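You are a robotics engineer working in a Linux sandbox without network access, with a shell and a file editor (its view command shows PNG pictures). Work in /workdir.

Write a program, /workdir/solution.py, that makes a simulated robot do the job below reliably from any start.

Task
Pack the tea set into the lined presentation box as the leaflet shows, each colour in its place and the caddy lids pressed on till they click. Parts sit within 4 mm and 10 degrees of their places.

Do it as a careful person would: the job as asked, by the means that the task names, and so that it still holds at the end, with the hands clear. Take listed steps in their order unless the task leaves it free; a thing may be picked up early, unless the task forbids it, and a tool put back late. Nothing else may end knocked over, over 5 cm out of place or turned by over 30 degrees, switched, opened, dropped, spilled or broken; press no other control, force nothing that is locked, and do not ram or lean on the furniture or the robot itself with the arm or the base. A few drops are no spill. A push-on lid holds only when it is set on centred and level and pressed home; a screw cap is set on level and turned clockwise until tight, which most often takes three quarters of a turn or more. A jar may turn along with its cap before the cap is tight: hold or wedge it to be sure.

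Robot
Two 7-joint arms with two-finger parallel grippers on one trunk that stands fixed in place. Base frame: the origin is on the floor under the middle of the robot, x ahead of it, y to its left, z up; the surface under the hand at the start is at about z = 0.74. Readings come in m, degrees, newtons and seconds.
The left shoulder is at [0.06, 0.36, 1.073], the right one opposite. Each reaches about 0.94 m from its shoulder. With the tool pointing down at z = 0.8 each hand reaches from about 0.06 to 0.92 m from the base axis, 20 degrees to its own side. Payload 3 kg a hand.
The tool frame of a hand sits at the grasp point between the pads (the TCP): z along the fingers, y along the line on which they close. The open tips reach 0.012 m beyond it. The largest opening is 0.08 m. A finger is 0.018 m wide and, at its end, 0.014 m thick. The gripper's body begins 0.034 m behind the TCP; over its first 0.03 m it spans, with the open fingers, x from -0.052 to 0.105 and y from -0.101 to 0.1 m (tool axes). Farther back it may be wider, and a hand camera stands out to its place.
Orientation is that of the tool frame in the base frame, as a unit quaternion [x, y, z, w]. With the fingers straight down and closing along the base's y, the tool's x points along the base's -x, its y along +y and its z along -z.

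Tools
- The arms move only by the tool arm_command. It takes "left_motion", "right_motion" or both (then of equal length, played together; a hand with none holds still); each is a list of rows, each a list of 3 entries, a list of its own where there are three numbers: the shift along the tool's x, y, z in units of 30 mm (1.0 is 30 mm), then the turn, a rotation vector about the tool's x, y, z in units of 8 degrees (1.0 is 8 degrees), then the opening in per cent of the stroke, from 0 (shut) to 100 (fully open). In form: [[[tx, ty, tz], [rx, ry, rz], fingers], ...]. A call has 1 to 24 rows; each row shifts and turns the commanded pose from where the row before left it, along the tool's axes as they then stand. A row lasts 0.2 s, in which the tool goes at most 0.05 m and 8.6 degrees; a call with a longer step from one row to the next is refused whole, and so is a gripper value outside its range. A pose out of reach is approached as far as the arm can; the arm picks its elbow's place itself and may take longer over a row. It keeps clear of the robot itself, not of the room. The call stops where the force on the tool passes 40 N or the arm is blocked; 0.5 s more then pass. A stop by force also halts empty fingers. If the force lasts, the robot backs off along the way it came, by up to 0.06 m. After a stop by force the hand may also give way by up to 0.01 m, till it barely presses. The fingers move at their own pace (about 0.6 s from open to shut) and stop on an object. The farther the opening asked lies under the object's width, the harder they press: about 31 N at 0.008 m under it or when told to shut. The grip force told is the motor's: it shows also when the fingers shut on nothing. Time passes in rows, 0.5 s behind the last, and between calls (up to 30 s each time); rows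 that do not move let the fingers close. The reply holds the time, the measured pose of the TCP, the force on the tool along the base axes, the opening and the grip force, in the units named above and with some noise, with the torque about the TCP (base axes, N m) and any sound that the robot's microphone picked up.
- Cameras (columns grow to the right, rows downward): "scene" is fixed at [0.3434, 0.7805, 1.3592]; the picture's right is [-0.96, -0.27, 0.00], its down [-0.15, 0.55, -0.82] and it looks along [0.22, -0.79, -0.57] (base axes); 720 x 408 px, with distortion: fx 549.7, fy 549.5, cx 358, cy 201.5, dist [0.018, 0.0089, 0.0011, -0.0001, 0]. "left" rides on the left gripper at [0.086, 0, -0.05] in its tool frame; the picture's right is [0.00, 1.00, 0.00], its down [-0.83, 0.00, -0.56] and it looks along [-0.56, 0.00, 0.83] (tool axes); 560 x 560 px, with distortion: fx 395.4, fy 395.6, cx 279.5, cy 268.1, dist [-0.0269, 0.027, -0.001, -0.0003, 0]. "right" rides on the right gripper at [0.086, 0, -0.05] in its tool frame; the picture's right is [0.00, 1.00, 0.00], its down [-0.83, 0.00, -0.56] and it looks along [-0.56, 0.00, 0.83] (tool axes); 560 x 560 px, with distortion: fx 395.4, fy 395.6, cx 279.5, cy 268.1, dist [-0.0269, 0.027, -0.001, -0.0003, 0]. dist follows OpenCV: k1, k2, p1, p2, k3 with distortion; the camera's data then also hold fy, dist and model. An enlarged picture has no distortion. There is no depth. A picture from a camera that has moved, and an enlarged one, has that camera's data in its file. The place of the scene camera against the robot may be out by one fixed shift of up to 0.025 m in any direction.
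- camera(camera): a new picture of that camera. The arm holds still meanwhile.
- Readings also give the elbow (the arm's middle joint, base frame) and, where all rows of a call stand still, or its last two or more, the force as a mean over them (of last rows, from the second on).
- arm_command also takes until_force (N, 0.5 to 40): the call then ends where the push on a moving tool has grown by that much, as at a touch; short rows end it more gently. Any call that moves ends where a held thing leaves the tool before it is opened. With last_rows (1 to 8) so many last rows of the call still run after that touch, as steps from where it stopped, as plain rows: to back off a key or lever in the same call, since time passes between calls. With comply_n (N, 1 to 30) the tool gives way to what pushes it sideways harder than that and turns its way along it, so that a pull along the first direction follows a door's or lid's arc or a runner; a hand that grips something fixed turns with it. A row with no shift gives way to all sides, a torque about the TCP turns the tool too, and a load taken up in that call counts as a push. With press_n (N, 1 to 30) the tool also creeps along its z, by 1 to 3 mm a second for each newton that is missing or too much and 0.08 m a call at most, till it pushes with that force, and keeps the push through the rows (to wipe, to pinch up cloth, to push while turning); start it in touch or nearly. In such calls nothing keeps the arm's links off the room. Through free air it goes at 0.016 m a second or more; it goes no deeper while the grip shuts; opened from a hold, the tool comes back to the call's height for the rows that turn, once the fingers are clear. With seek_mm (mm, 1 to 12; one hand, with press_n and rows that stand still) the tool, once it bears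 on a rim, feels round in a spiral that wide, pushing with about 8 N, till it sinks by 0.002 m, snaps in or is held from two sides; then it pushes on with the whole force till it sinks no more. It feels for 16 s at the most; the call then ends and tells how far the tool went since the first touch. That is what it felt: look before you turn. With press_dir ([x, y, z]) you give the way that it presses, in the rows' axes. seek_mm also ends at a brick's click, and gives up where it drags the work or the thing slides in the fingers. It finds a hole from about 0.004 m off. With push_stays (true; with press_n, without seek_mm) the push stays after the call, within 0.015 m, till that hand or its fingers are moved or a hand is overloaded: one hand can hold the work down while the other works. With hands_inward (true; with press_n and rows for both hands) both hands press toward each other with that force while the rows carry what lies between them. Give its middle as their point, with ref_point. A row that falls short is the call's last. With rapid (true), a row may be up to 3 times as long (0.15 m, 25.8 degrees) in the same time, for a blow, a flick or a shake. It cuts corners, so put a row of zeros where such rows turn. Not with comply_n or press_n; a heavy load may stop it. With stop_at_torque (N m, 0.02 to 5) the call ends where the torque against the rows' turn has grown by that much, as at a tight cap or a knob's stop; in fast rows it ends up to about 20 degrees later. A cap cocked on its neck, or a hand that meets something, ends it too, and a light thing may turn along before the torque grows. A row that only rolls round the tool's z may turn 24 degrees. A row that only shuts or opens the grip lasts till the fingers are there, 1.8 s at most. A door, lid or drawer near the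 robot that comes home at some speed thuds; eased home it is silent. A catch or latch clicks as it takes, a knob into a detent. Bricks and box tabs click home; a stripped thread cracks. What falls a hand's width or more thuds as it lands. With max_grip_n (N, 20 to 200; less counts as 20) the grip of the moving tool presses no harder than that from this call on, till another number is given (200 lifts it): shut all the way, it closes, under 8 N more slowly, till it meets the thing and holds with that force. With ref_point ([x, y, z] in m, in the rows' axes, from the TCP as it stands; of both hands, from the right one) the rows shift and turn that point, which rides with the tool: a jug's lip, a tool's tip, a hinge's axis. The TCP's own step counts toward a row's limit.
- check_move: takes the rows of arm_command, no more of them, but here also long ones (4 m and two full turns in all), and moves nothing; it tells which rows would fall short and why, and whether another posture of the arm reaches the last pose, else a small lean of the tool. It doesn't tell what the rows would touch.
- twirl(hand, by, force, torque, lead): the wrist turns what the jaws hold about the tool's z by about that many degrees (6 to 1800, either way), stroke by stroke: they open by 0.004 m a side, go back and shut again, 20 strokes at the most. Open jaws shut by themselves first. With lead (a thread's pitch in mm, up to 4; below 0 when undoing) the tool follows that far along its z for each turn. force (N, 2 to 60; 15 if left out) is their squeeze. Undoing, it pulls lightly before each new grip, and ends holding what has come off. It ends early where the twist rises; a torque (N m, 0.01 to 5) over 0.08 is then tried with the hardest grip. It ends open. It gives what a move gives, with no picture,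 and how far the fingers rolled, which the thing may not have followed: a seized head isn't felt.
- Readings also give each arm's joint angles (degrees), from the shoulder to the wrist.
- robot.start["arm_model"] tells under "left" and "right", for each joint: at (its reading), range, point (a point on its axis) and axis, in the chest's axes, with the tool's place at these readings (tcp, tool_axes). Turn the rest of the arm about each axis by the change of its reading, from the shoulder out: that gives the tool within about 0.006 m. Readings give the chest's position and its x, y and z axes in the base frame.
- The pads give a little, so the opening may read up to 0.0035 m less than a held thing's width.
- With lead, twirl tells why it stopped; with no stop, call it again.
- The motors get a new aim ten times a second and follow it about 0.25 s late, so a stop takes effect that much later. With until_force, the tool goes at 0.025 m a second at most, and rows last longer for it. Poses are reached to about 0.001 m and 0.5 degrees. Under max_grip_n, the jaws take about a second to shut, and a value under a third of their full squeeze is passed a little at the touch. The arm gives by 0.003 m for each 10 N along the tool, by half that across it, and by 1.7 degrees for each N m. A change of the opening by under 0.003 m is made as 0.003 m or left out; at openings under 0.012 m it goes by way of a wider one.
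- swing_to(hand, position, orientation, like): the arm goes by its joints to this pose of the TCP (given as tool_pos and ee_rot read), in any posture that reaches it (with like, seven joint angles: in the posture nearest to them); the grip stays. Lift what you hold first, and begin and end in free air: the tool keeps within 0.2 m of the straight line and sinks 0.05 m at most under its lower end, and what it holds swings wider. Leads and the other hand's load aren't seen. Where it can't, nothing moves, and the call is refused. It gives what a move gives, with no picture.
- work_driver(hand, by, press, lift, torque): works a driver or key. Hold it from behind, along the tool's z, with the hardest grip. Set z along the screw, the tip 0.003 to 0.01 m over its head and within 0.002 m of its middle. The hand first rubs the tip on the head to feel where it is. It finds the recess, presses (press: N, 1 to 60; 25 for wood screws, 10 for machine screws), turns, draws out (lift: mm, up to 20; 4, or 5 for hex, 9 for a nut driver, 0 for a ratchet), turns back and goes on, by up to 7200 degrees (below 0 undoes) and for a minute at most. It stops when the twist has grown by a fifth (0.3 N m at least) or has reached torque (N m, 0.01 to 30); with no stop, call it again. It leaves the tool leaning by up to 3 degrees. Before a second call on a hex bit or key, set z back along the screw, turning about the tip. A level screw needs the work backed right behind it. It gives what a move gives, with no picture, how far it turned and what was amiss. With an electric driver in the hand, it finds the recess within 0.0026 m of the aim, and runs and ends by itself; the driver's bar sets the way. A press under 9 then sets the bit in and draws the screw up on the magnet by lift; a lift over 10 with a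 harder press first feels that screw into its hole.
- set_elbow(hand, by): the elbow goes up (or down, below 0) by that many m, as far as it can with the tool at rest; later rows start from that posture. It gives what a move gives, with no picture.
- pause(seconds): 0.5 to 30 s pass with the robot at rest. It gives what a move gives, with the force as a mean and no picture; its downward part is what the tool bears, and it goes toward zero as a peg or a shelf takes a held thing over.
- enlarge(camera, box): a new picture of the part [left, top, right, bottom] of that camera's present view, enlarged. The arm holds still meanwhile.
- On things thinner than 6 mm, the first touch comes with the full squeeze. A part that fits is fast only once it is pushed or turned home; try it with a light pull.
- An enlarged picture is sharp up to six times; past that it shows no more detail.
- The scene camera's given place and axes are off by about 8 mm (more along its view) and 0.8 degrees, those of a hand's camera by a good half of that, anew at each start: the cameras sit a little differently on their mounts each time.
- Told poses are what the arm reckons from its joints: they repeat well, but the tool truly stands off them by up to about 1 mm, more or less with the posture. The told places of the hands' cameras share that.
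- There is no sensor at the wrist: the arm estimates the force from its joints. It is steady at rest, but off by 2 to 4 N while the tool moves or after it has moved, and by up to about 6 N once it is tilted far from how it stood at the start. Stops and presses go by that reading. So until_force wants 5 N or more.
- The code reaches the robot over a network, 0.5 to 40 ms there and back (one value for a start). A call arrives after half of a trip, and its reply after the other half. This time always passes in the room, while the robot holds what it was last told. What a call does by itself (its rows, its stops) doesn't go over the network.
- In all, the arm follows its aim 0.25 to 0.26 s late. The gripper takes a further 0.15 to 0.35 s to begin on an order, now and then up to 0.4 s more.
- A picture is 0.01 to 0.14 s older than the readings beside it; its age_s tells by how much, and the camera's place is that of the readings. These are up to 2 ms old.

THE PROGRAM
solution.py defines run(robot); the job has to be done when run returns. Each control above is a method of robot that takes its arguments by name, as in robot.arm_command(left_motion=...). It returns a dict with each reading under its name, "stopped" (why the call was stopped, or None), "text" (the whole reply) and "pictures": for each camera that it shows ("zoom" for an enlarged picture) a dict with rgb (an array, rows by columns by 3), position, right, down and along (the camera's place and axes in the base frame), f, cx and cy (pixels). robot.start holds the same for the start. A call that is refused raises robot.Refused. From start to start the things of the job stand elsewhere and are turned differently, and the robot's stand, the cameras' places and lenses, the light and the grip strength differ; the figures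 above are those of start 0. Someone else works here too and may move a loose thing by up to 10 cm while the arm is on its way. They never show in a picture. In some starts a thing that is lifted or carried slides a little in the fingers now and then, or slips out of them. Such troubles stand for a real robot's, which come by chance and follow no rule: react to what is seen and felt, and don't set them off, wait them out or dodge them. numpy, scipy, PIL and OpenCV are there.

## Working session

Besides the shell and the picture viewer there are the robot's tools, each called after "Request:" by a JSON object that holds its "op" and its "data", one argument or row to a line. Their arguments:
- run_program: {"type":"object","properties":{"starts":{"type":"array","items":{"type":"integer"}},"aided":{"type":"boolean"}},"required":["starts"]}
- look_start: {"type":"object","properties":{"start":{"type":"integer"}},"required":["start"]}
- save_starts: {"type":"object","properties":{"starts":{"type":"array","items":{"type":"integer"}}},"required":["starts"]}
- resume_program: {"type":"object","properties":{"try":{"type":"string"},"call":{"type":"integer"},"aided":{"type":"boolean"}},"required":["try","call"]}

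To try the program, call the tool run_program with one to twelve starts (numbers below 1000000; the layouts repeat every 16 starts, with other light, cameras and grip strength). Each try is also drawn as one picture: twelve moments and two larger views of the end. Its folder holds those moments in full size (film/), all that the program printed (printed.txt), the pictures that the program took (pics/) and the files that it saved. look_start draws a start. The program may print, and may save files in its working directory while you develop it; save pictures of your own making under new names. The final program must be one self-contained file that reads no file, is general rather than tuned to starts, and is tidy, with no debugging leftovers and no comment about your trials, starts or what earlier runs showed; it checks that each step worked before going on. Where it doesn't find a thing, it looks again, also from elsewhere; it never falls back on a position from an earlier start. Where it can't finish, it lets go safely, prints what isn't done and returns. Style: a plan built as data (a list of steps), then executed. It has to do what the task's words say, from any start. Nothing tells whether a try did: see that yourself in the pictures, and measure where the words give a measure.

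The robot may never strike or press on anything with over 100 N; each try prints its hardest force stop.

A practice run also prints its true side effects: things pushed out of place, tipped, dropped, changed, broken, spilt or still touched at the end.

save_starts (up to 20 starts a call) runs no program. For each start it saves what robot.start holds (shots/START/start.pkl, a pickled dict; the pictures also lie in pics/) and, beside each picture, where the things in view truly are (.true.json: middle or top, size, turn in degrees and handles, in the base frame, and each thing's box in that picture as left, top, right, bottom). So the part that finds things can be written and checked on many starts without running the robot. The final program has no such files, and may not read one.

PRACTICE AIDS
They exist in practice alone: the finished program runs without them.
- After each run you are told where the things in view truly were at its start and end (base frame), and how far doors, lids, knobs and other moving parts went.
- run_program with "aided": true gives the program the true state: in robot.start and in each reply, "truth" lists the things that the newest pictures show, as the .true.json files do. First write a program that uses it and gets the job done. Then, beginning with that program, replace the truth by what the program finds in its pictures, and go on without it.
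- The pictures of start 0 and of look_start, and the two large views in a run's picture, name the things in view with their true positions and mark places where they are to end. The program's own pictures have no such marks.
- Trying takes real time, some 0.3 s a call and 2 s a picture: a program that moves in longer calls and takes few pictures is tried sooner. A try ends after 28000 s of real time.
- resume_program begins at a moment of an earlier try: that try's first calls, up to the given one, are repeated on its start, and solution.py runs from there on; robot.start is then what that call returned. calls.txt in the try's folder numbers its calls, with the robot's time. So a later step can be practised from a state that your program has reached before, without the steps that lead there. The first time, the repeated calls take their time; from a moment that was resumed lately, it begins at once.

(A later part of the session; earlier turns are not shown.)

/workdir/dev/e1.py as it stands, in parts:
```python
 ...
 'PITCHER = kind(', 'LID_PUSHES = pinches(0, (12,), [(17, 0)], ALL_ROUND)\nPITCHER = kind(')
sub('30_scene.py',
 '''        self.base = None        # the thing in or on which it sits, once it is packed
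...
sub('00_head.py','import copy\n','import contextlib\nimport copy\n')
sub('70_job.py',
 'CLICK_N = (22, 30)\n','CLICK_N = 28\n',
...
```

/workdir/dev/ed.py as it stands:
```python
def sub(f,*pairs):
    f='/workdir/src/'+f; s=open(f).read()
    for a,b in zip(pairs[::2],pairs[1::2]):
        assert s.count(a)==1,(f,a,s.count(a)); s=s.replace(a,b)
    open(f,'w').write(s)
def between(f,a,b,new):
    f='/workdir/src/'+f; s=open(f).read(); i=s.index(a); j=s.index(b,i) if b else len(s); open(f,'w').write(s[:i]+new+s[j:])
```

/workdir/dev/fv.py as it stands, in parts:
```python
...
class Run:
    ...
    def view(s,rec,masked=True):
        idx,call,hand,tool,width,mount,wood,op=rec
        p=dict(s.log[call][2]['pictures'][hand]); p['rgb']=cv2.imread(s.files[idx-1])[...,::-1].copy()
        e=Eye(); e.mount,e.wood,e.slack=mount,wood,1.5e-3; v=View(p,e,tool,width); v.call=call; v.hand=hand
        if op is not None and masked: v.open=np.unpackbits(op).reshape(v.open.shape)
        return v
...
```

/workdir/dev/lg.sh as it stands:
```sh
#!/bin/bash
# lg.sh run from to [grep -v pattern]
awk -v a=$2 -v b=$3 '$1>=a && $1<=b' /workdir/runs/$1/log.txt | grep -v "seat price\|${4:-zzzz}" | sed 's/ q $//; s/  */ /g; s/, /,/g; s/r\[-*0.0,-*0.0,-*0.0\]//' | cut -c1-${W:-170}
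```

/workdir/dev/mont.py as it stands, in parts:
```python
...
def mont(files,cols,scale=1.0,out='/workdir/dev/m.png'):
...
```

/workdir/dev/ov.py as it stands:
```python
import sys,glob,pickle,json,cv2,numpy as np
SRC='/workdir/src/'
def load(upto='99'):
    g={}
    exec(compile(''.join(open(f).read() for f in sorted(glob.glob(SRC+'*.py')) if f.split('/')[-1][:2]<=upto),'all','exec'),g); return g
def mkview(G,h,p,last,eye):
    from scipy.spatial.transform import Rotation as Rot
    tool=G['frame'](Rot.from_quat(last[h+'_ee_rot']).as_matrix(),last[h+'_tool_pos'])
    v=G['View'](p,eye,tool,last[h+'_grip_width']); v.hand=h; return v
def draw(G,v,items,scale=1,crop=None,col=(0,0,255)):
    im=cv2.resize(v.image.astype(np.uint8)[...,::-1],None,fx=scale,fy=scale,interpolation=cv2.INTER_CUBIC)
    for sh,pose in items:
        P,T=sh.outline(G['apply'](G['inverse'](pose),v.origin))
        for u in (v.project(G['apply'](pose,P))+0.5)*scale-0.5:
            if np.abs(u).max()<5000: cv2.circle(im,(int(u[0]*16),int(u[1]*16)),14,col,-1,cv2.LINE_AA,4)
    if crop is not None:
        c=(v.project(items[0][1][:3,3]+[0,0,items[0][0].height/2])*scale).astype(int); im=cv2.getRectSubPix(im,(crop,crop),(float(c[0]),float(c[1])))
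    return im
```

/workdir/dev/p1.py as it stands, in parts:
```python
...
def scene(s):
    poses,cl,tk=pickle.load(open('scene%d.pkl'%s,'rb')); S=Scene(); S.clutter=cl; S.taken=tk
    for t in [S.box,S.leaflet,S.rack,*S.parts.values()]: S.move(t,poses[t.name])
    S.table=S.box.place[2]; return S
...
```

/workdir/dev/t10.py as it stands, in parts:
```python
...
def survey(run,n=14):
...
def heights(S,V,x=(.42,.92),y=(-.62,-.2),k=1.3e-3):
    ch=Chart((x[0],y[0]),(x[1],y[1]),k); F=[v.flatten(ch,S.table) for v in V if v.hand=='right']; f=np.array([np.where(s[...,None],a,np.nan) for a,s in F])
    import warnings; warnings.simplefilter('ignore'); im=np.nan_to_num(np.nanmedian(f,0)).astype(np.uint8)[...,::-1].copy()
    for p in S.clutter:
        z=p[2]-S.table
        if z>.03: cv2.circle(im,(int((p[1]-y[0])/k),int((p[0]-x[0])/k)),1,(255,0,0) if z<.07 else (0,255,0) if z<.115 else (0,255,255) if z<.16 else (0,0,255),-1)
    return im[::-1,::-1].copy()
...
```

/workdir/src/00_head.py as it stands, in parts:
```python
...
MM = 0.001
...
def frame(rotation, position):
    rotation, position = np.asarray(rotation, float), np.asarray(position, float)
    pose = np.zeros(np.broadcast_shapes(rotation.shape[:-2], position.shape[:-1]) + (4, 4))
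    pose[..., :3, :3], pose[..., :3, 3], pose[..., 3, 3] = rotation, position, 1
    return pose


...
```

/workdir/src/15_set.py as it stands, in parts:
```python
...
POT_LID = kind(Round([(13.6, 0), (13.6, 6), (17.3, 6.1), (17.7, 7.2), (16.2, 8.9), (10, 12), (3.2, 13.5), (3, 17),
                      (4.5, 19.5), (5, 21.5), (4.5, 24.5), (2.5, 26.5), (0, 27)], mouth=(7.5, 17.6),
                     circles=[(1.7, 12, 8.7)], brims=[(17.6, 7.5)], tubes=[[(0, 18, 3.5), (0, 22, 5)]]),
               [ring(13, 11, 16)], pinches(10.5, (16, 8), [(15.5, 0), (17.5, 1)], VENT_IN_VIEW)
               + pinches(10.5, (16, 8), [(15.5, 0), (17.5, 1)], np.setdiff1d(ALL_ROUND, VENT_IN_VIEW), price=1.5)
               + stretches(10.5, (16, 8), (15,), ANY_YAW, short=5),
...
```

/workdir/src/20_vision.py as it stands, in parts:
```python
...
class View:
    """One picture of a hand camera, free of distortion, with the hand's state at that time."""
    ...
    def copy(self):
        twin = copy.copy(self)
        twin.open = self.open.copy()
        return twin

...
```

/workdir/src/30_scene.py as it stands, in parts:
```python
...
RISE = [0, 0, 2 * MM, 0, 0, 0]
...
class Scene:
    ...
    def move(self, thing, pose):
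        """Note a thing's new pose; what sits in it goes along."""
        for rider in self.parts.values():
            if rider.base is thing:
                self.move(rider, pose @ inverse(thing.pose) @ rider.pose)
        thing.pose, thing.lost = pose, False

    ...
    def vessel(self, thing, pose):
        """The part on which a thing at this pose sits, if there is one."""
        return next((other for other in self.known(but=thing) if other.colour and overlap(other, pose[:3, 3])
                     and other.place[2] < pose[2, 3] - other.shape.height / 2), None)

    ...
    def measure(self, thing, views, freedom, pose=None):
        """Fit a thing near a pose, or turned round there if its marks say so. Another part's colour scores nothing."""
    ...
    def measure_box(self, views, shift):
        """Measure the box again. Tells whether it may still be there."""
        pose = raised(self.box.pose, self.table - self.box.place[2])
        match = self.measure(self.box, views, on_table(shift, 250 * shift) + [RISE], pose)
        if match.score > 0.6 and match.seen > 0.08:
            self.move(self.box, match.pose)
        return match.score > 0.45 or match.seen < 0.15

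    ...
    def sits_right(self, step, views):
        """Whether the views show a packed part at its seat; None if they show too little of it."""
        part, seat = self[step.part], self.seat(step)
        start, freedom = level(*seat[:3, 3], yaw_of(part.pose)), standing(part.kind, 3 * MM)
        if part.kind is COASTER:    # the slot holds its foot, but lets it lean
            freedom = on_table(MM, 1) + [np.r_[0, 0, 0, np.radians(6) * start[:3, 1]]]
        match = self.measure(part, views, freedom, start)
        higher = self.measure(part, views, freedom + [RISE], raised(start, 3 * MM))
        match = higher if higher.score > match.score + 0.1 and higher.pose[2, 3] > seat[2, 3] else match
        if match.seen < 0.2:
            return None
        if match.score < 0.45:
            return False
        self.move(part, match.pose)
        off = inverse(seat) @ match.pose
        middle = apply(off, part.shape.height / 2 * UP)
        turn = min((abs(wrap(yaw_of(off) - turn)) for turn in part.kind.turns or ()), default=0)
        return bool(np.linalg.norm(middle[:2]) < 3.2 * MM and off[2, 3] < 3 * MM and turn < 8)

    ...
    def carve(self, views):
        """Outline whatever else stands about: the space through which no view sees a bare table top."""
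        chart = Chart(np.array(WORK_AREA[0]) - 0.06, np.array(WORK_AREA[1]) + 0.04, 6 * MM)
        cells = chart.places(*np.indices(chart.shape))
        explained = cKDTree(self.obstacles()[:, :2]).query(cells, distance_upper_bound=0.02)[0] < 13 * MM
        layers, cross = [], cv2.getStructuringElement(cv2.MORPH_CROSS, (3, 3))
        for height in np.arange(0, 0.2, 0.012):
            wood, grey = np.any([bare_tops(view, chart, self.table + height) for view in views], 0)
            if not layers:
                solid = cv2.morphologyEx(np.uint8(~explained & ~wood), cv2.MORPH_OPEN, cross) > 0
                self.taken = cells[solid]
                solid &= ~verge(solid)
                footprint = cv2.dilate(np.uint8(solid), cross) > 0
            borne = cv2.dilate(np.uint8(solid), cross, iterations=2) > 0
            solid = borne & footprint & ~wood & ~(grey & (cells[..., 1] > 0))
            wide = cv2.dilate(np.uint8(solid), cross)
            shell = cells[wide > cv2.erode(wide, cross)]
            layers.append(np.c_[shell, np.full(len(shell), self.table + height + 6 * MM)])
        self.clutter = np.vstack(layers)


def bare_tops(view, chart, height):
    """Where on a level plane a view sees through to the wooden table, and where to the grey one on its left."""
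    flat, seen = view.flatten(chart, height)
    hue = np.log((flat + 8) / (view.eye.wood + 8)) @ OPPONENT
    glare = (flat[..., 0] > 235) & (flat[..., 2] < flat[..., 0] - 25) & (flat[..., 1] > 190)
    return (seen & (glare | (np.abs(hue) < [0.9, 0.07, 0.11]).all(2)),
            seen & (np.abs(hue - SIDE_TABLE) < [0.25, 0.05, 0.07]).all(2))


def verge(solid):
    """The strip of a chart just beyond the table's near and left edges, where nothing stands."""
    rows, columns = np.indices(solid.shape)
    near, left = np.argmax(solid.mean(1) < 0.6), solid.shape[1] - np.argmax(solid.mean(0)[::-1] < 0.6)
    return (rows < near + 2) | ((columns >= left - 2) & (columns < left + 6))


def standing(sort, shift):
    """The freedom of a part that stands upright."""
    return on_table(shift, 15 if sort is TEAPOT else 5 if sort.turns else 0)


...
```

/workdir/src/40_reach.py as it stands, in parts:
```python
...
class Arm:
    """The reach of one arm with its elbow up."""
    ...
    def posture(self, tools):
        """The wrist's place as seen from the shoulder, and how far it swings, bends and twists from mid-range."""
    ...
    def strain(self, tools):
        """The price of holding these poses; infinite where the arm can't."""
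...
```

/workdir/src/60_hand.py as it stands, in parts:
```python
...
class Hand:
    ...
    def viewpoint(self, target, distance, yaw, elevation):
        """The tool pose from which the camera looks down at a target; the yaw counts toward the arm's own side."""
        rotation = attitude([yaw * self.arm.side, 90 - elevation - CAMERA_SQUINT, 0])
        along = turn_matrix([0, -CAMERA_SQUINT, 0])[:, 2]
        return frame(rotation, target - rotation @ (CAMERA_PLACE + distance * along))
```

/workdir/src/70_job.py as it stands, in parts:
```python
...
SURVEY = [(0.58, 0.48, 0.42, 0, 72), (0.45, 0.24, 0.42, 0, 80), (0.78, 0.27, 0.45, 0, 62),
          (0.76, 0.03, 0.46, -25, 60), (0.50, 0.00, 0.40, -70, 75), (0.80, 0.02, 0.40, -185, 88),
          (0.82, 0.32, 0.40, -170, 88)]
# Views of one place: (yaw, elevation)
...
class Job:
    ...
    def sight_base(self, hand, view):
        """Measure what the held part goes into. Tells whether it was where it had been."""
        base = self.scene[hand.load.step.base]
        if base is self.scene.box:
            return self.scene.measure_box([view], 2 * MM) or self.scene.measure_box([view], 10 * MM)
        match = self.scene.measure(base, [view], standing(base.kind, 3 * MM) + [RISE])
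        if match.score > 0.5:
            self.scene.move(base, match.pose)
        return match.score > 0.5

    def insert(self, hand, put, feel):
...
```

View /workdir/dev/a.png

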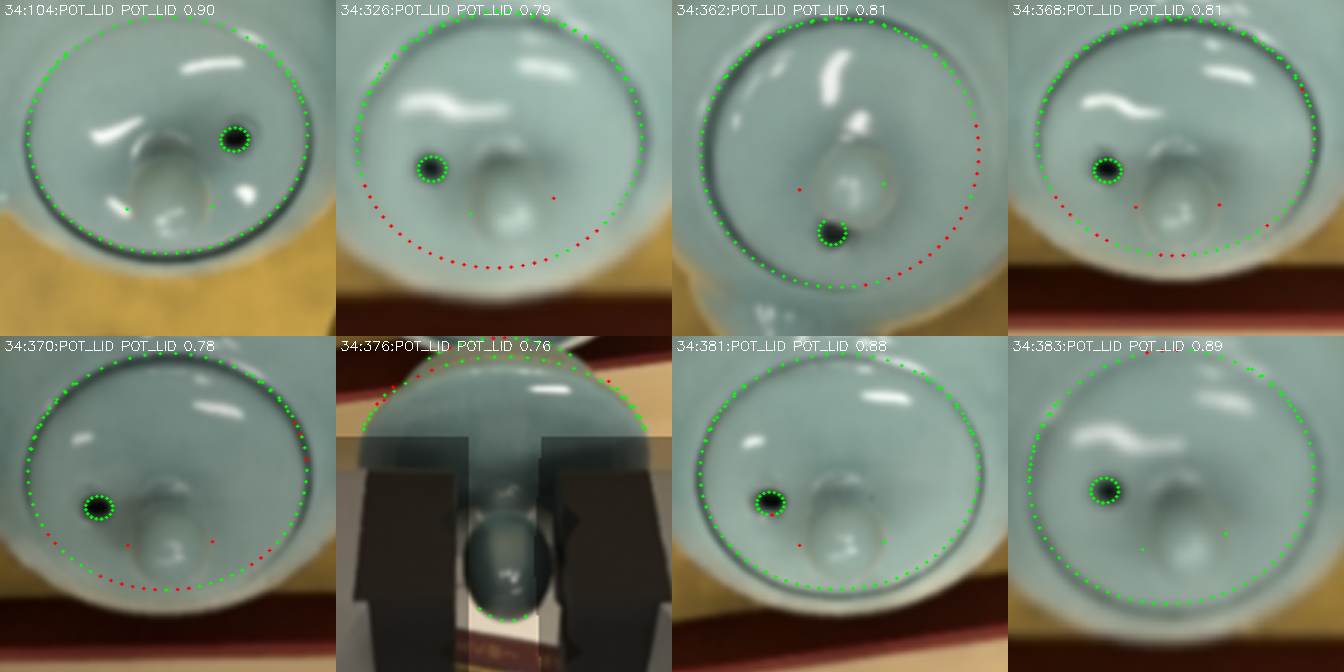

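```bash
cd /workdir/dev && W=150 ./lg.sh 018_start33 44 68 | awk '!/fit/ || !seen[$1 $4]++' | head -50; echo; W=150 ./lg.sh 018_start51 96 124 | awk '!/fit/ || !seen[$1 $4]++' | head -60
```

```text
 44 93.6 l move n1 z 51.2 err [0.0,-0.1,0.0] 0.0deg w 61.6 F [0.6,-0.6,-0.3]
 45 95.7 l move n8 z 118.3 err [-0.7,0.4,-2.9] 0.0deg w 61.6 F [0.9,-1.8,-0.2]
 46 96.9 l move n3 z 121.1 err [0.3,-0.1,-0.1] 0.0deg w 61.6 F [0.9,-0.9,0.2]
 47 96.9 fit PITCHER pic [47] score 0.95 seen 1.00 d[-0.6,-0.4,0.0] r[0.0,0.0,-1.0]
 47 96.9 == CHOOSE teapot left direct price 8.7 [0.894,0.345,0.77] [-177.0,-14.0,-0.0] open 79.2 0.5s
 49 105.9 l move n35 z 100.2 err [0.3,0.7,-0.1] 0.3deg w 79.6 F [1.0,-0.7,1.0] q [-16.0,71.0,34.0,51.0,-39.0,53.0,-162.0]
 50 105.9 fit TEAPOT pic [50] score 0.80 seen 1.00 d[-0.8,0.1,0.0] r[0.0,0.0,-0.2]
 50 105.9 final teapot left direct price 7.6 [0.895,0.344,0.77] [-177.0,-14.0,-0.0] open 79.2 0.5s
 51 108.8 l feel n10 z 56.2 err [-1.2,-1.3,-0.1] 0.2deg w 79.6 F [0.7,-0.4,0.8]
 52 111.3 l feel n10 z 30.1 err [0.1,0.6,-0.2] 0.5deg w 79.6 F [-0.5,1.1,0.7]
 53 112.9 l move n1 z 30.0 err [-0.1,0.0,-0.1] 0.0deg w 60.6 F [-0.3,1.1,0.8]
 54 114.5 l move n5 z 60.0 err [0.1,0.0,0.0] 0.0deg w 60.6 F [-0.6,-0.6,-1.1]
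 55 115.9 TEXT left hand out of reach,approached as far as the arm can: row 1
 57 122.8 l move n29 z 83.0 err [0.2,-0.5,1.0] 0.3deg w 60.6 F [1.1,0.1,-0.8] q [28.0,70.0,-10.0,42.0,5.0,82.0,-20.0]
 58 122.8 fit TEAPOT pic [58] score 0.78 seen 0.61 held d[1.0,-0.5,-0.7] r[0.1,-0.1,-0.5]
 58 122.8 fit BOX pic [58] score 0.98 seen 0.11 d[-0.6,0.4,0.2] r[0.0,0.0,-0.2]
 58 122.8 seat None
 58 122.8 seat None
 58 122.8 !! TROUBLE the teapot did not go in
 59 125.0 l move n6 z 119.7 err [0.0,0.2,-0.3] 0.0deg w 60.6 F [-0.1,-1.5,-1.8]
 60 125.0 fit TEAPOT pic [60] score 0.76 seen 0.61 held d[-0.3,-0.1,0.0] r[0.1,-0.0,-0.2]
 61 129.1 l move n15 z 81.0 err [0.1,-0.8,1.6] 0.4deg w 60.3 F [0.3,-1.4,-1.5] q [54.0,19.0,-7.0,135.0,-9.0,39.0,-28.0]
 62 131.5 l feel n9 z 43.7 err [0.2,-0.5,0.3] 0.3deg w 60.3 F [1.3,-0.3,-1.4]
 63 133.6 l feel n9 STOP z 31.3 err [0.9,-0.6,6.9] 0.4deg w 60.3 F [0.5,-0.4,0.5]
 64 134.7 l move n1 z 31.7 err [-0.7,0.3,0.4] 0.3deg w 75.4 F [1.1,-0.5,0.2]
 65 136.8 l move n8 z 101.1 err [-0.2,0.3,-0.6] 0.2deg w 75.4 F [1.7,-0.6,-1.3]
 65 136.8 == CHOOSE teapot left direct price 1.0 [0.39,0.03,0.768] [-82.0,-0.0,0.0] open 79.2 0.0s
 66 138.2 l move n4 z 98.8 err [-0.2,0.2,0.3] 0.3deg w 79.3 F [0.7,-1.2,-1.0]
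 67 138.2 fit TEAPOT pic [67] score 0.78 seen 1.00 d[1.2,1.4,0.0] r[0.0,0.0,2.4]
 67 138.2 final teapot left direct price 0.5 [0.39,0.028,0.768] [-80.0,-0.0,0.0] open 79.2 0.1s
 68 141.1 l feel n11 z 54.5 err [0.6,-0.3,0.0] 0.4deg w 79.3 F [0.5,-0.1,0.6]

 96 201.3 r move n8 z 112.9 err [0.1,0.4,0.3] 0.5deg w 56.6 F [-3.0,0.3,-0.6]
 97 201.3 fit STRAINER pic [97] score 0.91 seen 0.84 held d[-0.1,0.4,-0.1] r[0.0,-0.1,-0.0]
 97 201.3 fit PITCHER pic [97] score 0.00 seen 0.00 d[0.0,0.0,0.0] 
 98 205.2 r move n15 z 243.3 err [-0.2,-0.4,0.1] 0.3deg w 56.6 F [-2.7,1.0,-0.6] q [43.0,40.0,-25.0,74.0,22.0,88.0,16.0]
 100 208.4 r move n13 z 243.0 err [-0.0,0.1,-0.2] 0.6deg w 56.6 F [-0.8,0.1,0.3] q [44.0,36.0,-19.0,80.0,-3.0,78.0,-47.0]
 101 208.4 fit BOX pic [99,101] score 0.99 seen 1.06 d[0.0,-0.0,-0.0] 
 101 208.4 STOCK 0s table 0.74 lost [] box [0.6693,-0.0466,0.74]
 102 210.8 r move n8 z 112.5 err [-0.3,-0.5,-0.1] 0.5deg w 56.6 F [-1.1,-0.5,-0.9]
 103 210.8 fit STRAINER pic [103] score 0.91 seen 0.84 held d[-0.0,-0.1,-0.1] r[0.0,0.1,-0.0]
 103 210.8 fit PITCHER pic [103] score 0.00 seen 0.00 d[0.0,0.0,0.0] 
 104 214.8 r move n15 z 242.8 err [0.2,1.2,-0.4] 0.2deg w 56.6 F [-2.3,1.3,-1.6] q [42.0,40.0,-23.0,74.0,21.0,88.0,17.0]
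 106 217.9 r move n13 z 243.7 err [0.2,0.1,0.5] 0.3deg w 56.6 F [-0.9,0.5,-0.6] q [43.0,36.0,-18.0,79.0,-4.0,79.0,-47.0]
 107 217.9 fit BOX pic [105,107] score 0.99 seen 1.06 d[0.0,0.1,-0.1] 
 107 217.9 STOCK 0s table 0.74 lost [] box [0.6694,-0.0466,0.7399]
 108 220.3 r move n8 z 112.1 err [-0.8,0.5,-0.3] 0.4deg w 56.6 F [-1.0,-1.0,0.1]
 109 220.3 fit STRAINER pic [109] score 0.91 seen 0.84 held d[-0.3,-0.0,0.0] r[-0.0,0.1,0.0]
 109 220.3 fit PITCHER pic [109] score 0.00 seen 0.00 d[0.0,0.0,0.0] 
 110 224.2 r move n15 z 243.0 err [0.3,0.5,-0.1] 0.4deg w 56.6 F [-2.0,-0.2,-1.2] q [41.0,40.0,-22.0,74.0,21.0,88.0,17.0]
 112 227.3 r move n13 z 243.2 err [0.9,-0.2,0.1] 0.6deg w 56.6 F [-1.7,-0.7,-0.6] q [43.0,36.0,-18.0,79.0,-4.0,79.0,-46.0]
 113 227.3 fit BOX pic [111,113] score 0.99 seen 1.06 d[-0.0,-0.2,-0.0] 
 113 227.3 STOCK 0s table 0.74 lost [] box [0.6692,-0.0466,0.74]
 113 227.3 !! TROUBLE the strainer did not go in
 114 227.3 fit STRAINER pic [114] score 0.93 seen 0.84 held d[0.4,0.1,0.1] 
 115 230.8 r move n11 z 77.9 err [-0.8,-1.2,0.9] 0.5deg w 56.6 F [-0.3,-1.2,0.8] q [60.0,33.0,-9.0,110.0,-10.0,54.0,-32.0]
 116 233.1 r feel n9 z 40.9 err [-0.0,0.7,-0.1] 0.3deg w 56.6 F [-2.4,0.2,0.7]
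 117 235.3 r feel n9 STOP z 27.0 err [-0.0,0.0,5.0] 0.4deg w 56.6 F [-1.2,-0.1,-0.5]
 118 236.3 r move n1 z 27.0 err [0.0,0.0,0.0] 0.0deg w 69.5 F [-1.2,-0.2,-0.4]
 119 238.4 r move n8 z 96.9 err [0.2,-0.4,-0.1] 0.0deg w 69.5 F [-0.7,-0.3,-0.4]
 119 238.4 == CHOOSE strainer right direct price 0.7 [0.435,0.06,0.757] [90.0,-0.0,0.0] open 74.0 0.0s
 120 239.9 r move n5 z 86.8 err [0.2,0.4,-0.2] 0.3deg w 73.5 F [-2.4,-0.7,0.0]
 121 239.9 fit STRAINER pic [121] score 0.96 seen 1.00 d[-0.5,0.2,0.0] 
 121 239.9 final strainer right direct price 0.2 [0.435,0.06,0.757] [90.0,-0.0,0.0] open 74.0 0.1s
 122 242.5 r feel n10 z 43.1 err [-0.3,0.2,0.1] 0.2deg w 73.5 F [-1.6,-0.2,1.0]
 123 245.1 r feel n10 z 17.1 err [-0.3,-0.2,0.1] 0.2deg w 73.5 F [-1.8,-0.3,1.0]
 124 246.7 r move n1 z 16.6 err [-0.1,0.3,-0.5] 0.3deg w 56.8 F [-1.5,0.2,0.4]
```

```bash
cd /workdir/dev && W=150 ./lg.sh 018_start47 288 322 | awk '!/fit/ || !seen[$1 $4]++' | grep -v "fit \(CUP\|CADDY\|BOX\|COAST\)" | head -50; export OMP_NUM_THREADS=1 OPENBLAS_NUM_THREADS=1; grep -c . /dev/null; ls /workdir/runs/018_start47/film | head -20
```

```text
 288 558.0 r feel n12 z 61.3 err [0.4,-0.6,2.7] 0.5deg w 6.5 F [-2.4,-2.7,6.9]
 289 559.6 r move n1 z 61.4 err [0.0,-0.1,0.1] 0.3deg w 8.5 F [-1.2,-2.9,0.8]
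 290 561.8 r move n8 z 128.3 err [-0.8,0.2,-3.1] 0.0deg w 8.5 F [-0.6,-1.2,1.1]
 291 562.9 r move n3 z 131.5 err [0.2,-0.3,0.1] 0.0deg w 8.5 F [-0.3,-1.4,0.2]
 292 562.9 == CHOOSE scoop right direct price 17.8 [0.629,-0.442,0.763] [186.0,-0.0,0.0] open 30.0 1.9s
 293 568.9 r move n17 z 93.4 err [-0.7,-0.3,0.4] 0.3deg w 29.6 F [-0.8,-1.2,0.4] q [-29.0,28.0,20.0,122.0,-17.0,34.0,-182.0]
 294 568.9 fit SCOOP pic [294] score 0.87 seen 1.00 d[-0.4,-0.2,0.0] r[0.0,0.0,-0.1]
 294 568.9 final scoop right direct price 17.2 [0.628,-0.442,0.763] [186.0,-0.0,0.0] open 30.0 1.1s
 295 572.4 r feel n10 z 49.6 err [0.1,0.7,0.6] 0.3deg w 29.6 F [-0.7,0.3,1.9]
 296 573.6 r feel n10 STOP z 45.9 err [0.4,0.6,22.9] 0.5deg w 29.6 F [-1.4,-0.1,1.1]
 296 573.6 !! TROUBLE the scoop could not be gripped
 297 576.0 r move n9 z 120.3 err [-0.3,-1.1,0.3] 0.1deg w 29.6 F [-0.7,-0.8,1.3] q [-31.0,24.0,23.0,122.0,-16.0,36.0,-183.0]
 299 583.5 r move n32 z 243.2 err [0.3,-0.2,-0.1] 0.4deg w 79.9 F [-0.3,-0.6,-1.0] q [-16.0,18.0,9.0,106.0,-5.0,76.0,-5.0]
 301 586.8 r move n13 z 243.7 err [-0.4,-0.2,0.4] 0.4deg w 79.9 F [-3.7,0.1,0.3] q [-18.0,12.0,13.0,117.0,-26.0,58.0,-65.0]
 303 590.3 r move n15 z 242.5 err [0.2,-0.2,-0.6] 0.5deg w 79.9 F [-0.4,-1.0,2.1] q [-24.0,1.0,13.0,143.0,-22.0,7.0,-154.0]
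 304 590.3 fit SCOOP pic [300,302,304] score 0.94 seen 3.00 d[0.3,0.2,0.0] 
 304 590.3 STOCK 0s table 0.74 lost [] box [0.6291,-0.0495,0.7403]
 304 590.3 == CHOOSE scoop right direct price 18.0 [0.628,-0.442,0.764] [6.0,-7.0,0.0] open 30.0 1.9s
 306 601.2 r move n38 z 94.7 err [0.2,0.1,0.7] 0.4deg w 29.6 F [-1.6,-1.8,1.1] q [-13.0,28.0,5.0,116.0,-6.0,43.0,-9.0]
 307 601.2 fit SCOOP pic [307] score 0.87 seen 1.00 d[0.5,-0.2,0.0] r[0.0,0.0,-0.1]
 307 601.2 final scoop right direct price 17.3 [0.629,-0.442,0.764] [6.0,-7.0,0.0] open 30.0 1.2s
 308 604.8 r feel n10 z 50.0 err [0.4,0.0,-0.0] 0.2deg w 29.6 F [-1.9,-1.3,1.9]
 309 606.5 r feel n10 STOP z 45.4 err [0.4,0.2,21.4] 0.6deg w 29.6 F [-0.6,-1.1,1.9]
 309 606.5 !! TROUBLE the scoop could not be gripped
 310 608.8 r move n9 z 119.3 err [-0.6,-0.4,-0.7] 0.1deg w 29.6 F [-1.4,0.3,-0.2] q [-13.0,25.0,5.0,117.0,-6.0,45.0,-9.0]
 311 611.0 r move n8 z 243.8 err [0.5,-0.7,0.5] 0.5deg w 79.9 F [0.3,-1.4,-0.2]
 313 614.2 r move n13 z 243.4 err [-0.5,-0.0,0.1] 0.3deg w 79.9 F [-2.1,-1.2,-0.4] q [-14.0,12.0,9.0,117.0,-25.0,58.0,-65.0]
 315 617.8 r move n15 z 243.2 err [0.5,-0.1,0.1] 0.4deg w 79.9 F [-1.2,-2.0,-0.8] q [-20.0,1.0,10.0,143.0,-19.0,7.0,-157.0]
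 316 617.8 fit SCOOP pic [312,314,316] score 0.94 seen 3.00 d[-0.5,0.2,0.0] r[0.0,0.0,0.1]
 316 617.8 STOCK 0s table 0.74 lost [] box [0.6291,-0.0495,0.7403]
 316 617.8 == CHOOSE scoop right direct price 18.7 [0.66,-0.438,0.763] [186.0,-0.0,0.0] open 30.0 2.0s
 317 623.8 r move n16 z 92.9 err [-0.2,-1.0,-0.1] 0.3deg w 29.6 F [-2.0,-0.7,-0.5] q [-19.0,30.0,11.0,115.0,-10.0,36.0,-186.0]
 318 623.8 fit SCOOP pic [318] score 0.85 seen 1.00 d[-0.4,-0.2,0.0] r[0.0,0.0,-0.1]
 318 623.8 final scoop right direct price 18.2 [0.66,-0.439,0.763] [186.0,-0.0,0.0] open 30.0 1.1s
 319 627.3 r feel n10 z 48.7 err [-0.5,0.8,-0.3] 0.3deg w 29.6 F [0.4,-1.5,0.5]
 320 629.9 r feel n10 z 23.4 err [0.8,-0.7,0.4] 0.4deg w 29.6 F [-1.7,-1.4,2.5]
 321 631.0 r move n1 z 23.5 err [0.0,0.0,0.1] 0.0deg w 15.0 F [-1.7,-1.5,2.4]
 322 632.5 r move n5 z 53.6 err [-0.9,0.2,0.1] 0.0deg w 15.0 F [1.3,-2.4,-0.3]
0
00_0s.png
01_25s.png
02_78s.png
03_102s.png
04_130s.png
05_169s.png
06_222s.png
07_277s.png
08_344s.png
09_425s.png
10_562s.png
11_667s.png
```

```bash
cd /workdir/dev && export OMP_NUM_THREADS=1 OPENBLAS_NUM_THREADS=1 && cat > y6.py <<'E'
from t10 import *; from mont import mont
ims=[]
S,V=survey(sys.argv[1]); ims.append(heights(S,V))
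for v in V:
    if v.hand=='right': ims.append(cv2.resize(v.image.astype(np.uint8)[...,::-1],(385,385),interpolation=cv2.INTER_AREA))
ims[0]=cv2.resize(ims[0],(385,385))
mont(ims,4,1,'a.png')
E
python3 y6.py 018_start47
```

```text
(no output)
```

View /workdir/dev/a.png

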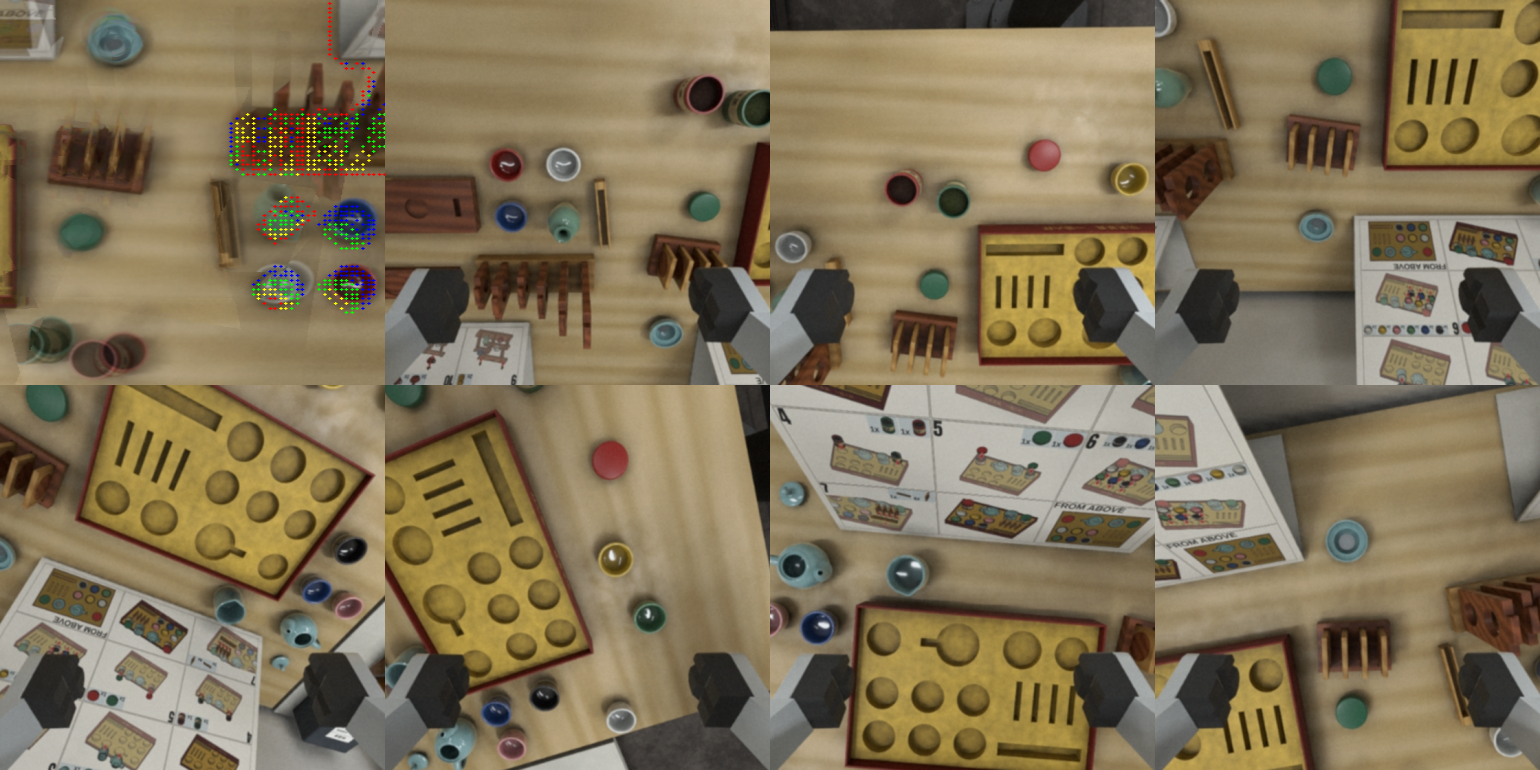

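```bash
cd /workdir/dev && export OMP_NUM_THREADS=1 OPENBLAS_NUM_THREADS=1 && cat data.py | head -30; cat > y6.py <<'E'
from t10 import *; from mont import mont
import fv
ims=[]
S,V=survey('018_start47'); R=fv.Run('018_start47'); eye=V[-1].eye
def view(call):
    n=sum(1 for e in R.log[1:call+1] if e[2].get('pictures')); p=dict(R.log[call][2]['pictures']['right']); p['rgb']=cv2.imread(R.files[n-1])[...,::-1].copy()
    r=next(e[2] for e in R.log[call::-1] if 'right_tool_pos' in e[2]); v=View(p,eye,frame(Rotation.from_quat(r['right_ee_rot']).as_matrix(),r['right_tool_pos']),r['right_grip_width']); v.hand='x'; return v
for calls in ([],[294],[302],[304],[300,302,304],[294,300,302,304,307]):
    S.carve(V+[view(c) for c in calls]); im=heights(S,V,(.5,.85),(-.62,-.3),1e-3); cv2.putText(im,str(calls),(4,14),0,.45,(255,255,255)); ims.append(im)
    near=S.clutter[np.linalg.norm(S.clutter[:,:2]-[.64,-.50],axis=1)<.035]; print(calls,near[:,2].max()-.74)
for c in (294,302): ims.append(cv2.resize(view(c).image.astype(np.uint8)[...,::-1],ims[0].shape[1::-1],interpolation=cv2.INTER_AREA))
mont(ims,4,1,'a.png')
E
python3 y6.py
```

```text
import glob,json,cv2,pickle,numpy as np
def rundir(s): return f'/workdir/runs/00{6 if s<8 else 7}_start{s}'
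def pics(d):
    """[(hand, picture dict with rgb, last readings)] of a recorded run"""
    log=pickle.load(open(d+'/rec.pkl','rb')); out=[]; last=log[0][2]
    files=sorted(f for f in glob.glob(d+'/pics/*.png') if not f.split('/')[-1].startswith('000'))
    k=0
    for name,kw,r in log[1:]:
        if 'left_tool_pos' in r: last=r
        if r.get('pictures'):
            for c,p in r['pictures'].items():
                p=dict(p); p['rgb']=cv2.imread(files[k])[...,::-1].copy(); k+=1
                out.append((kw.get('camera',c),p,last))
    return out
def truth(d):
    log=pickle.load(open(d+'/rec.pkl','rb')); T={}
    for n,kw,r in log:
        for t in r.get('truth') or []: T[(t['name'],tuple(t['centre']))]=t
    return list(T.values())
[] 0.19799999999999995
[294] 0.19799999999999995
[302] 0.19799999999999995
[304] 0.19799999999999995
[300, 302, 304] 0.11399999999999999Traceback (most recent call last):
  File "/workdir/dev/y6.py", line 10, in <module>
    near=S.clutter[np.linalg.norm(S.clutter[:,:2]-[.64,-.50],axis=1)<.035]; print(calls,near[:,2].max()-.74)
                                                                                        ~~~~~~~~~~~~~^^
    return umr_maximum(a, axis, None, out, keepdims, initial, where)
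ValueError: zero-size array to reduction operation maximum which has no identity
```

View /workdir/dev/a.png

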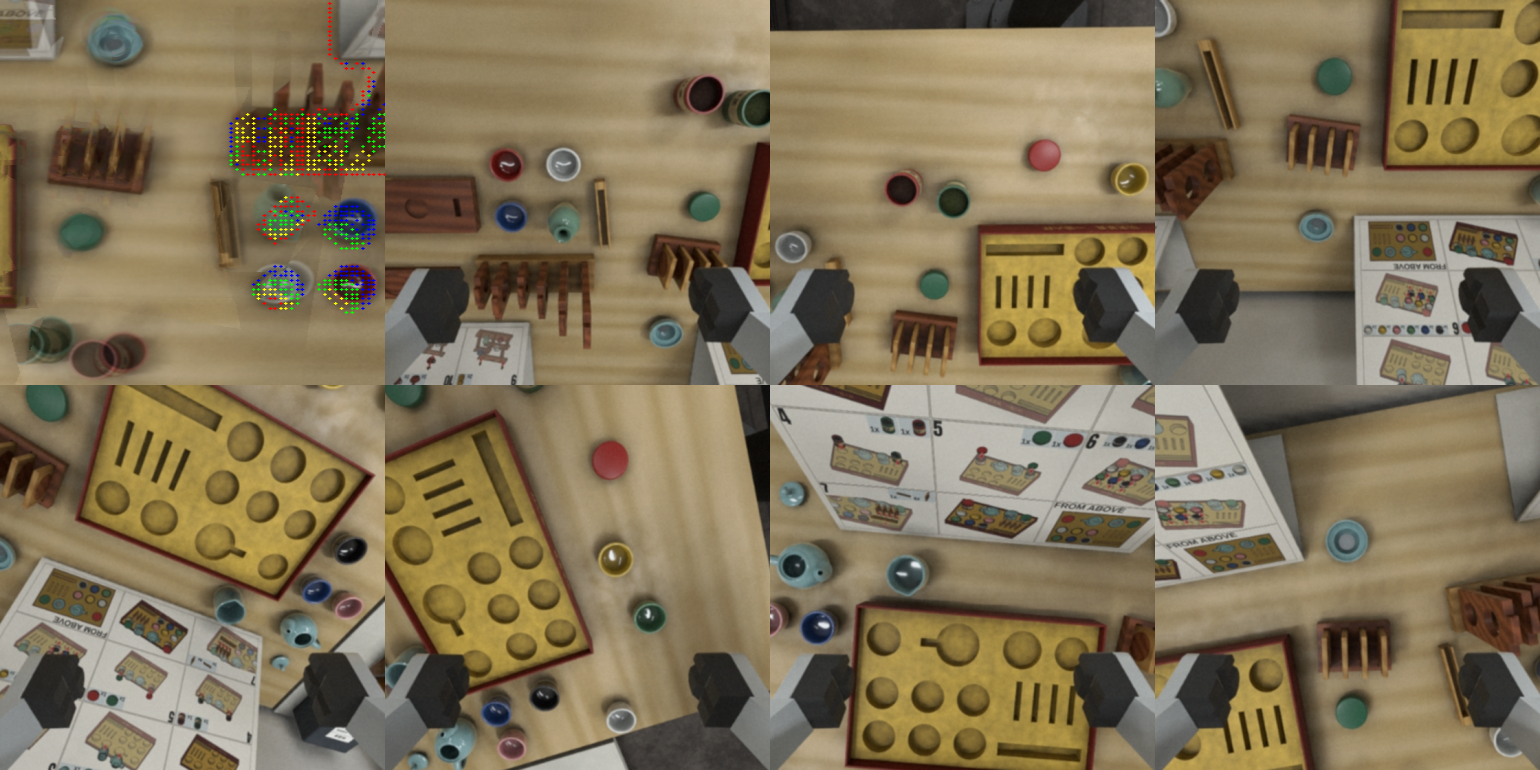

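```bash
cd /workdir/dev && export OMP_NUM_THREADS=1 OPENBLAS_NUM_THREADS=1 && sed -i 's/near\[:,2\].max()/near[:,2].max(initial=0)/; s/for calls in .*/for calls in ([300,302,304],[307],[294,300,302,304],[294,300,302,304,307]):/; s/for c in (294,302): ims.append(.*/for c in (294,302,304,307):\n    v=view(c); hue=np.log((v.image+8)\/(v.eye.wood+8))@OPPONENT; m=(np.abs(hue)<[.9,.07,.11]).all(2); im=v.image.astype(np.uint8)[...,::-1].copy(); im[m]=im[m]*[1,.5,1]; ims.append(cv2.resize(im,ims[0].shape[1::-1],interpolation=cv2.INTER_AREA))/' y6.py && python3 y6.py
```

```text
[300, 302, 304] 0.11399999999999999
[307] 0.19799999999999995
[294, 300, 302, 304] 0.11399999999999999
[294, 300, 302, 304, 307] -0.74
```

View /workdir/dev/a.png

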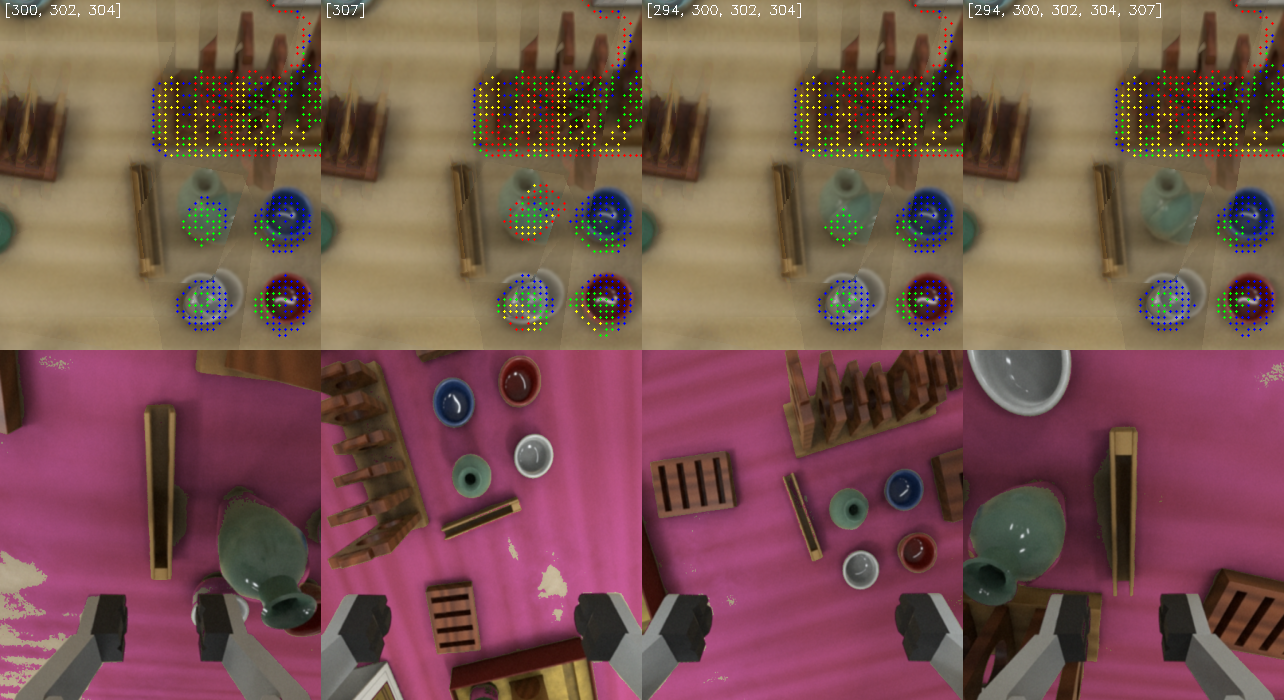

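```bash
cd /workdir/dev && export OMP_NUM_THREADS=1 OPENBLAS_NUM_THREADS=1 && python3 - <<'E'
from ed import *
between('30_scene.py','''        layers, cross = [], cv2''','''def bare_tops''','''        heights, cross = self.table + np.arange(0, 0.2, 0.012), cv2.getStructuringElement(cv2.MORPH_CROSS, (3, 3))
        bare = np.array([np.any([bare_tops(view, chart, height) for view in views], 0) for height in heights])
        solid = np.any([cv2.morphologyEx(np.uint8(~explained & ~wood), cv2.MORPH_OPEN, cross) for wood in bare[:2, 0]], 0)
        self.taken = cells[solid]
        solid &= ~verge(solid)
        footprint, layers = cv2.dilate(np.uint8(solid), cross) > 0, []
        for height, (wood, grey) in zip(heights, bare):
            borne = cv2.dilate(np.uint8(solid), cross, iterations=2) > 0
            solid = borne & footprint & ~wood & ~(grey & (cells[..., 1] > 0))
            wide = cv2.dilate(np.uint8(solid), cross)
            shell = cells[wide > cv2.erode(wide, cross)]
            layers.append(np.c_[shell, np.full(len(shell), height + 6 * MM)])
        self.clutter = np.vstack(layers)


''')
sub('30_scene.py','''        return bool(np.linalg.norm(middle[:2]) < 3.2 * MM and off[2, 3] < 3 * MM and turn < 8)''',
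'''        play = (3.2 if step.base == "box" else 5) * MM      # a vessel has some play of its own
        return bool(np.linalg.norm(middle[:2]) < play and off[2, 3] < 3 * MM and turn < (16 if part.kind is POT_LID else 8))''')
sub('70_job.py','''          (0.82, 0.32, 0.40, -170, 88)]''','''          (0.82, 0.32, 0.40, -170, 88), (0.74, 0.50, 0.40, -150, 88), (0.60, 0.50, 0.40, -75, 70)]''',
'''        """Measure what the held part goes into. Tells whether it was where it had been."""
        base = self.scene[hand.load.step.base]
        if base is self.scene.box:
            return self.scene.measure_box([view], 2 * MM) or self.scene.measure_box([view], 10 * MM)
        match = self.scene.measure(base, [view], standing(base.kind, 3 * MM) + [RISE])
        if match.score > 0.5:
            self.scene.move(base, match.pose)
        return match.score > 0.5
''','''        """Measure what the held part goes into. Tells whether it was where it had been; the part may hide a vessel."""
        base = self.scene[hand.load.step.base]
        if base is not self.scene.box:
            match = self.scene.measure(base, [view], standing(base.kind, 3 * MM) + [RISE])
            if match.score > 0.5:
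                self.scene.move(base, match.pose)
                return True
        return self.scene.measure_box([view], 2 * MM) or self.scene.measure_box([view], 10 * MM)
''')
E
python3 y6.py; cat > y7.py <<'E'
from ov import *
G=load('70'); globals().update(G)
class H: pass
h=H(); h.arm=Arm((.06,-.36,1.073))
for x,y,*a in SURVEY:
    t=Hand.viewpoint(h,np.array([x,-y,.74]),*a); print(x,y,a,t[:3,3].round(2),h.arm.strain(t).round(1),np.round(h.arm.posture(t)[1:],0))
E
python3 y7.py
```

```text
[300, 302, 304] 0.11399999999999999
[307] 0.19799999999999995
[294, 300, 302, 304] 0.11399999999999999
[294, 300, 302, 304, 307] 0.11399999999999999
0.58 0.48 [0.42, 0, 72] [ 0.52 -0.48  1.07] 0.0 [ 2. 79. 31.]
0.45 0.24 [0.42, 0, 80] [ 0.44 -0.24  1.07] 0.0 [-3. 86. 61.]
0.78 0.27 [0.45, 0, 62] [ 0.65 -0.27  1.08] 0.0 [-0. 73. 53.]
0.76 0.03 [0.46, -25, 60] [ 0.63 -0.09  1.08] 0.0 [-0. 73. 45.]
0.5 0.0 [0.4, -70, 75] [ 0.49 -0.04  1.05] 0.0 [ 5. 80. 14.]
0.8 0.02 [0.4, -185, 88] [ 0.77 -0.02  1.05] 0.0 [  12.   32. -108.]
0.82 0.32 [0.4, -170, 88] [ 0.79 -0.31  1.05] 0.0 [  12.   24. -116.]
0.74 0.5 [0.4, -150, 88] [ 0.71 -0.48  1.05] 0.4 [  21.   21. -108.]
0.6 0.5 [0.4, -75, 70] [ 0.58 -0.56  1.05] 0.0 [  9.  58. -46.]
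```

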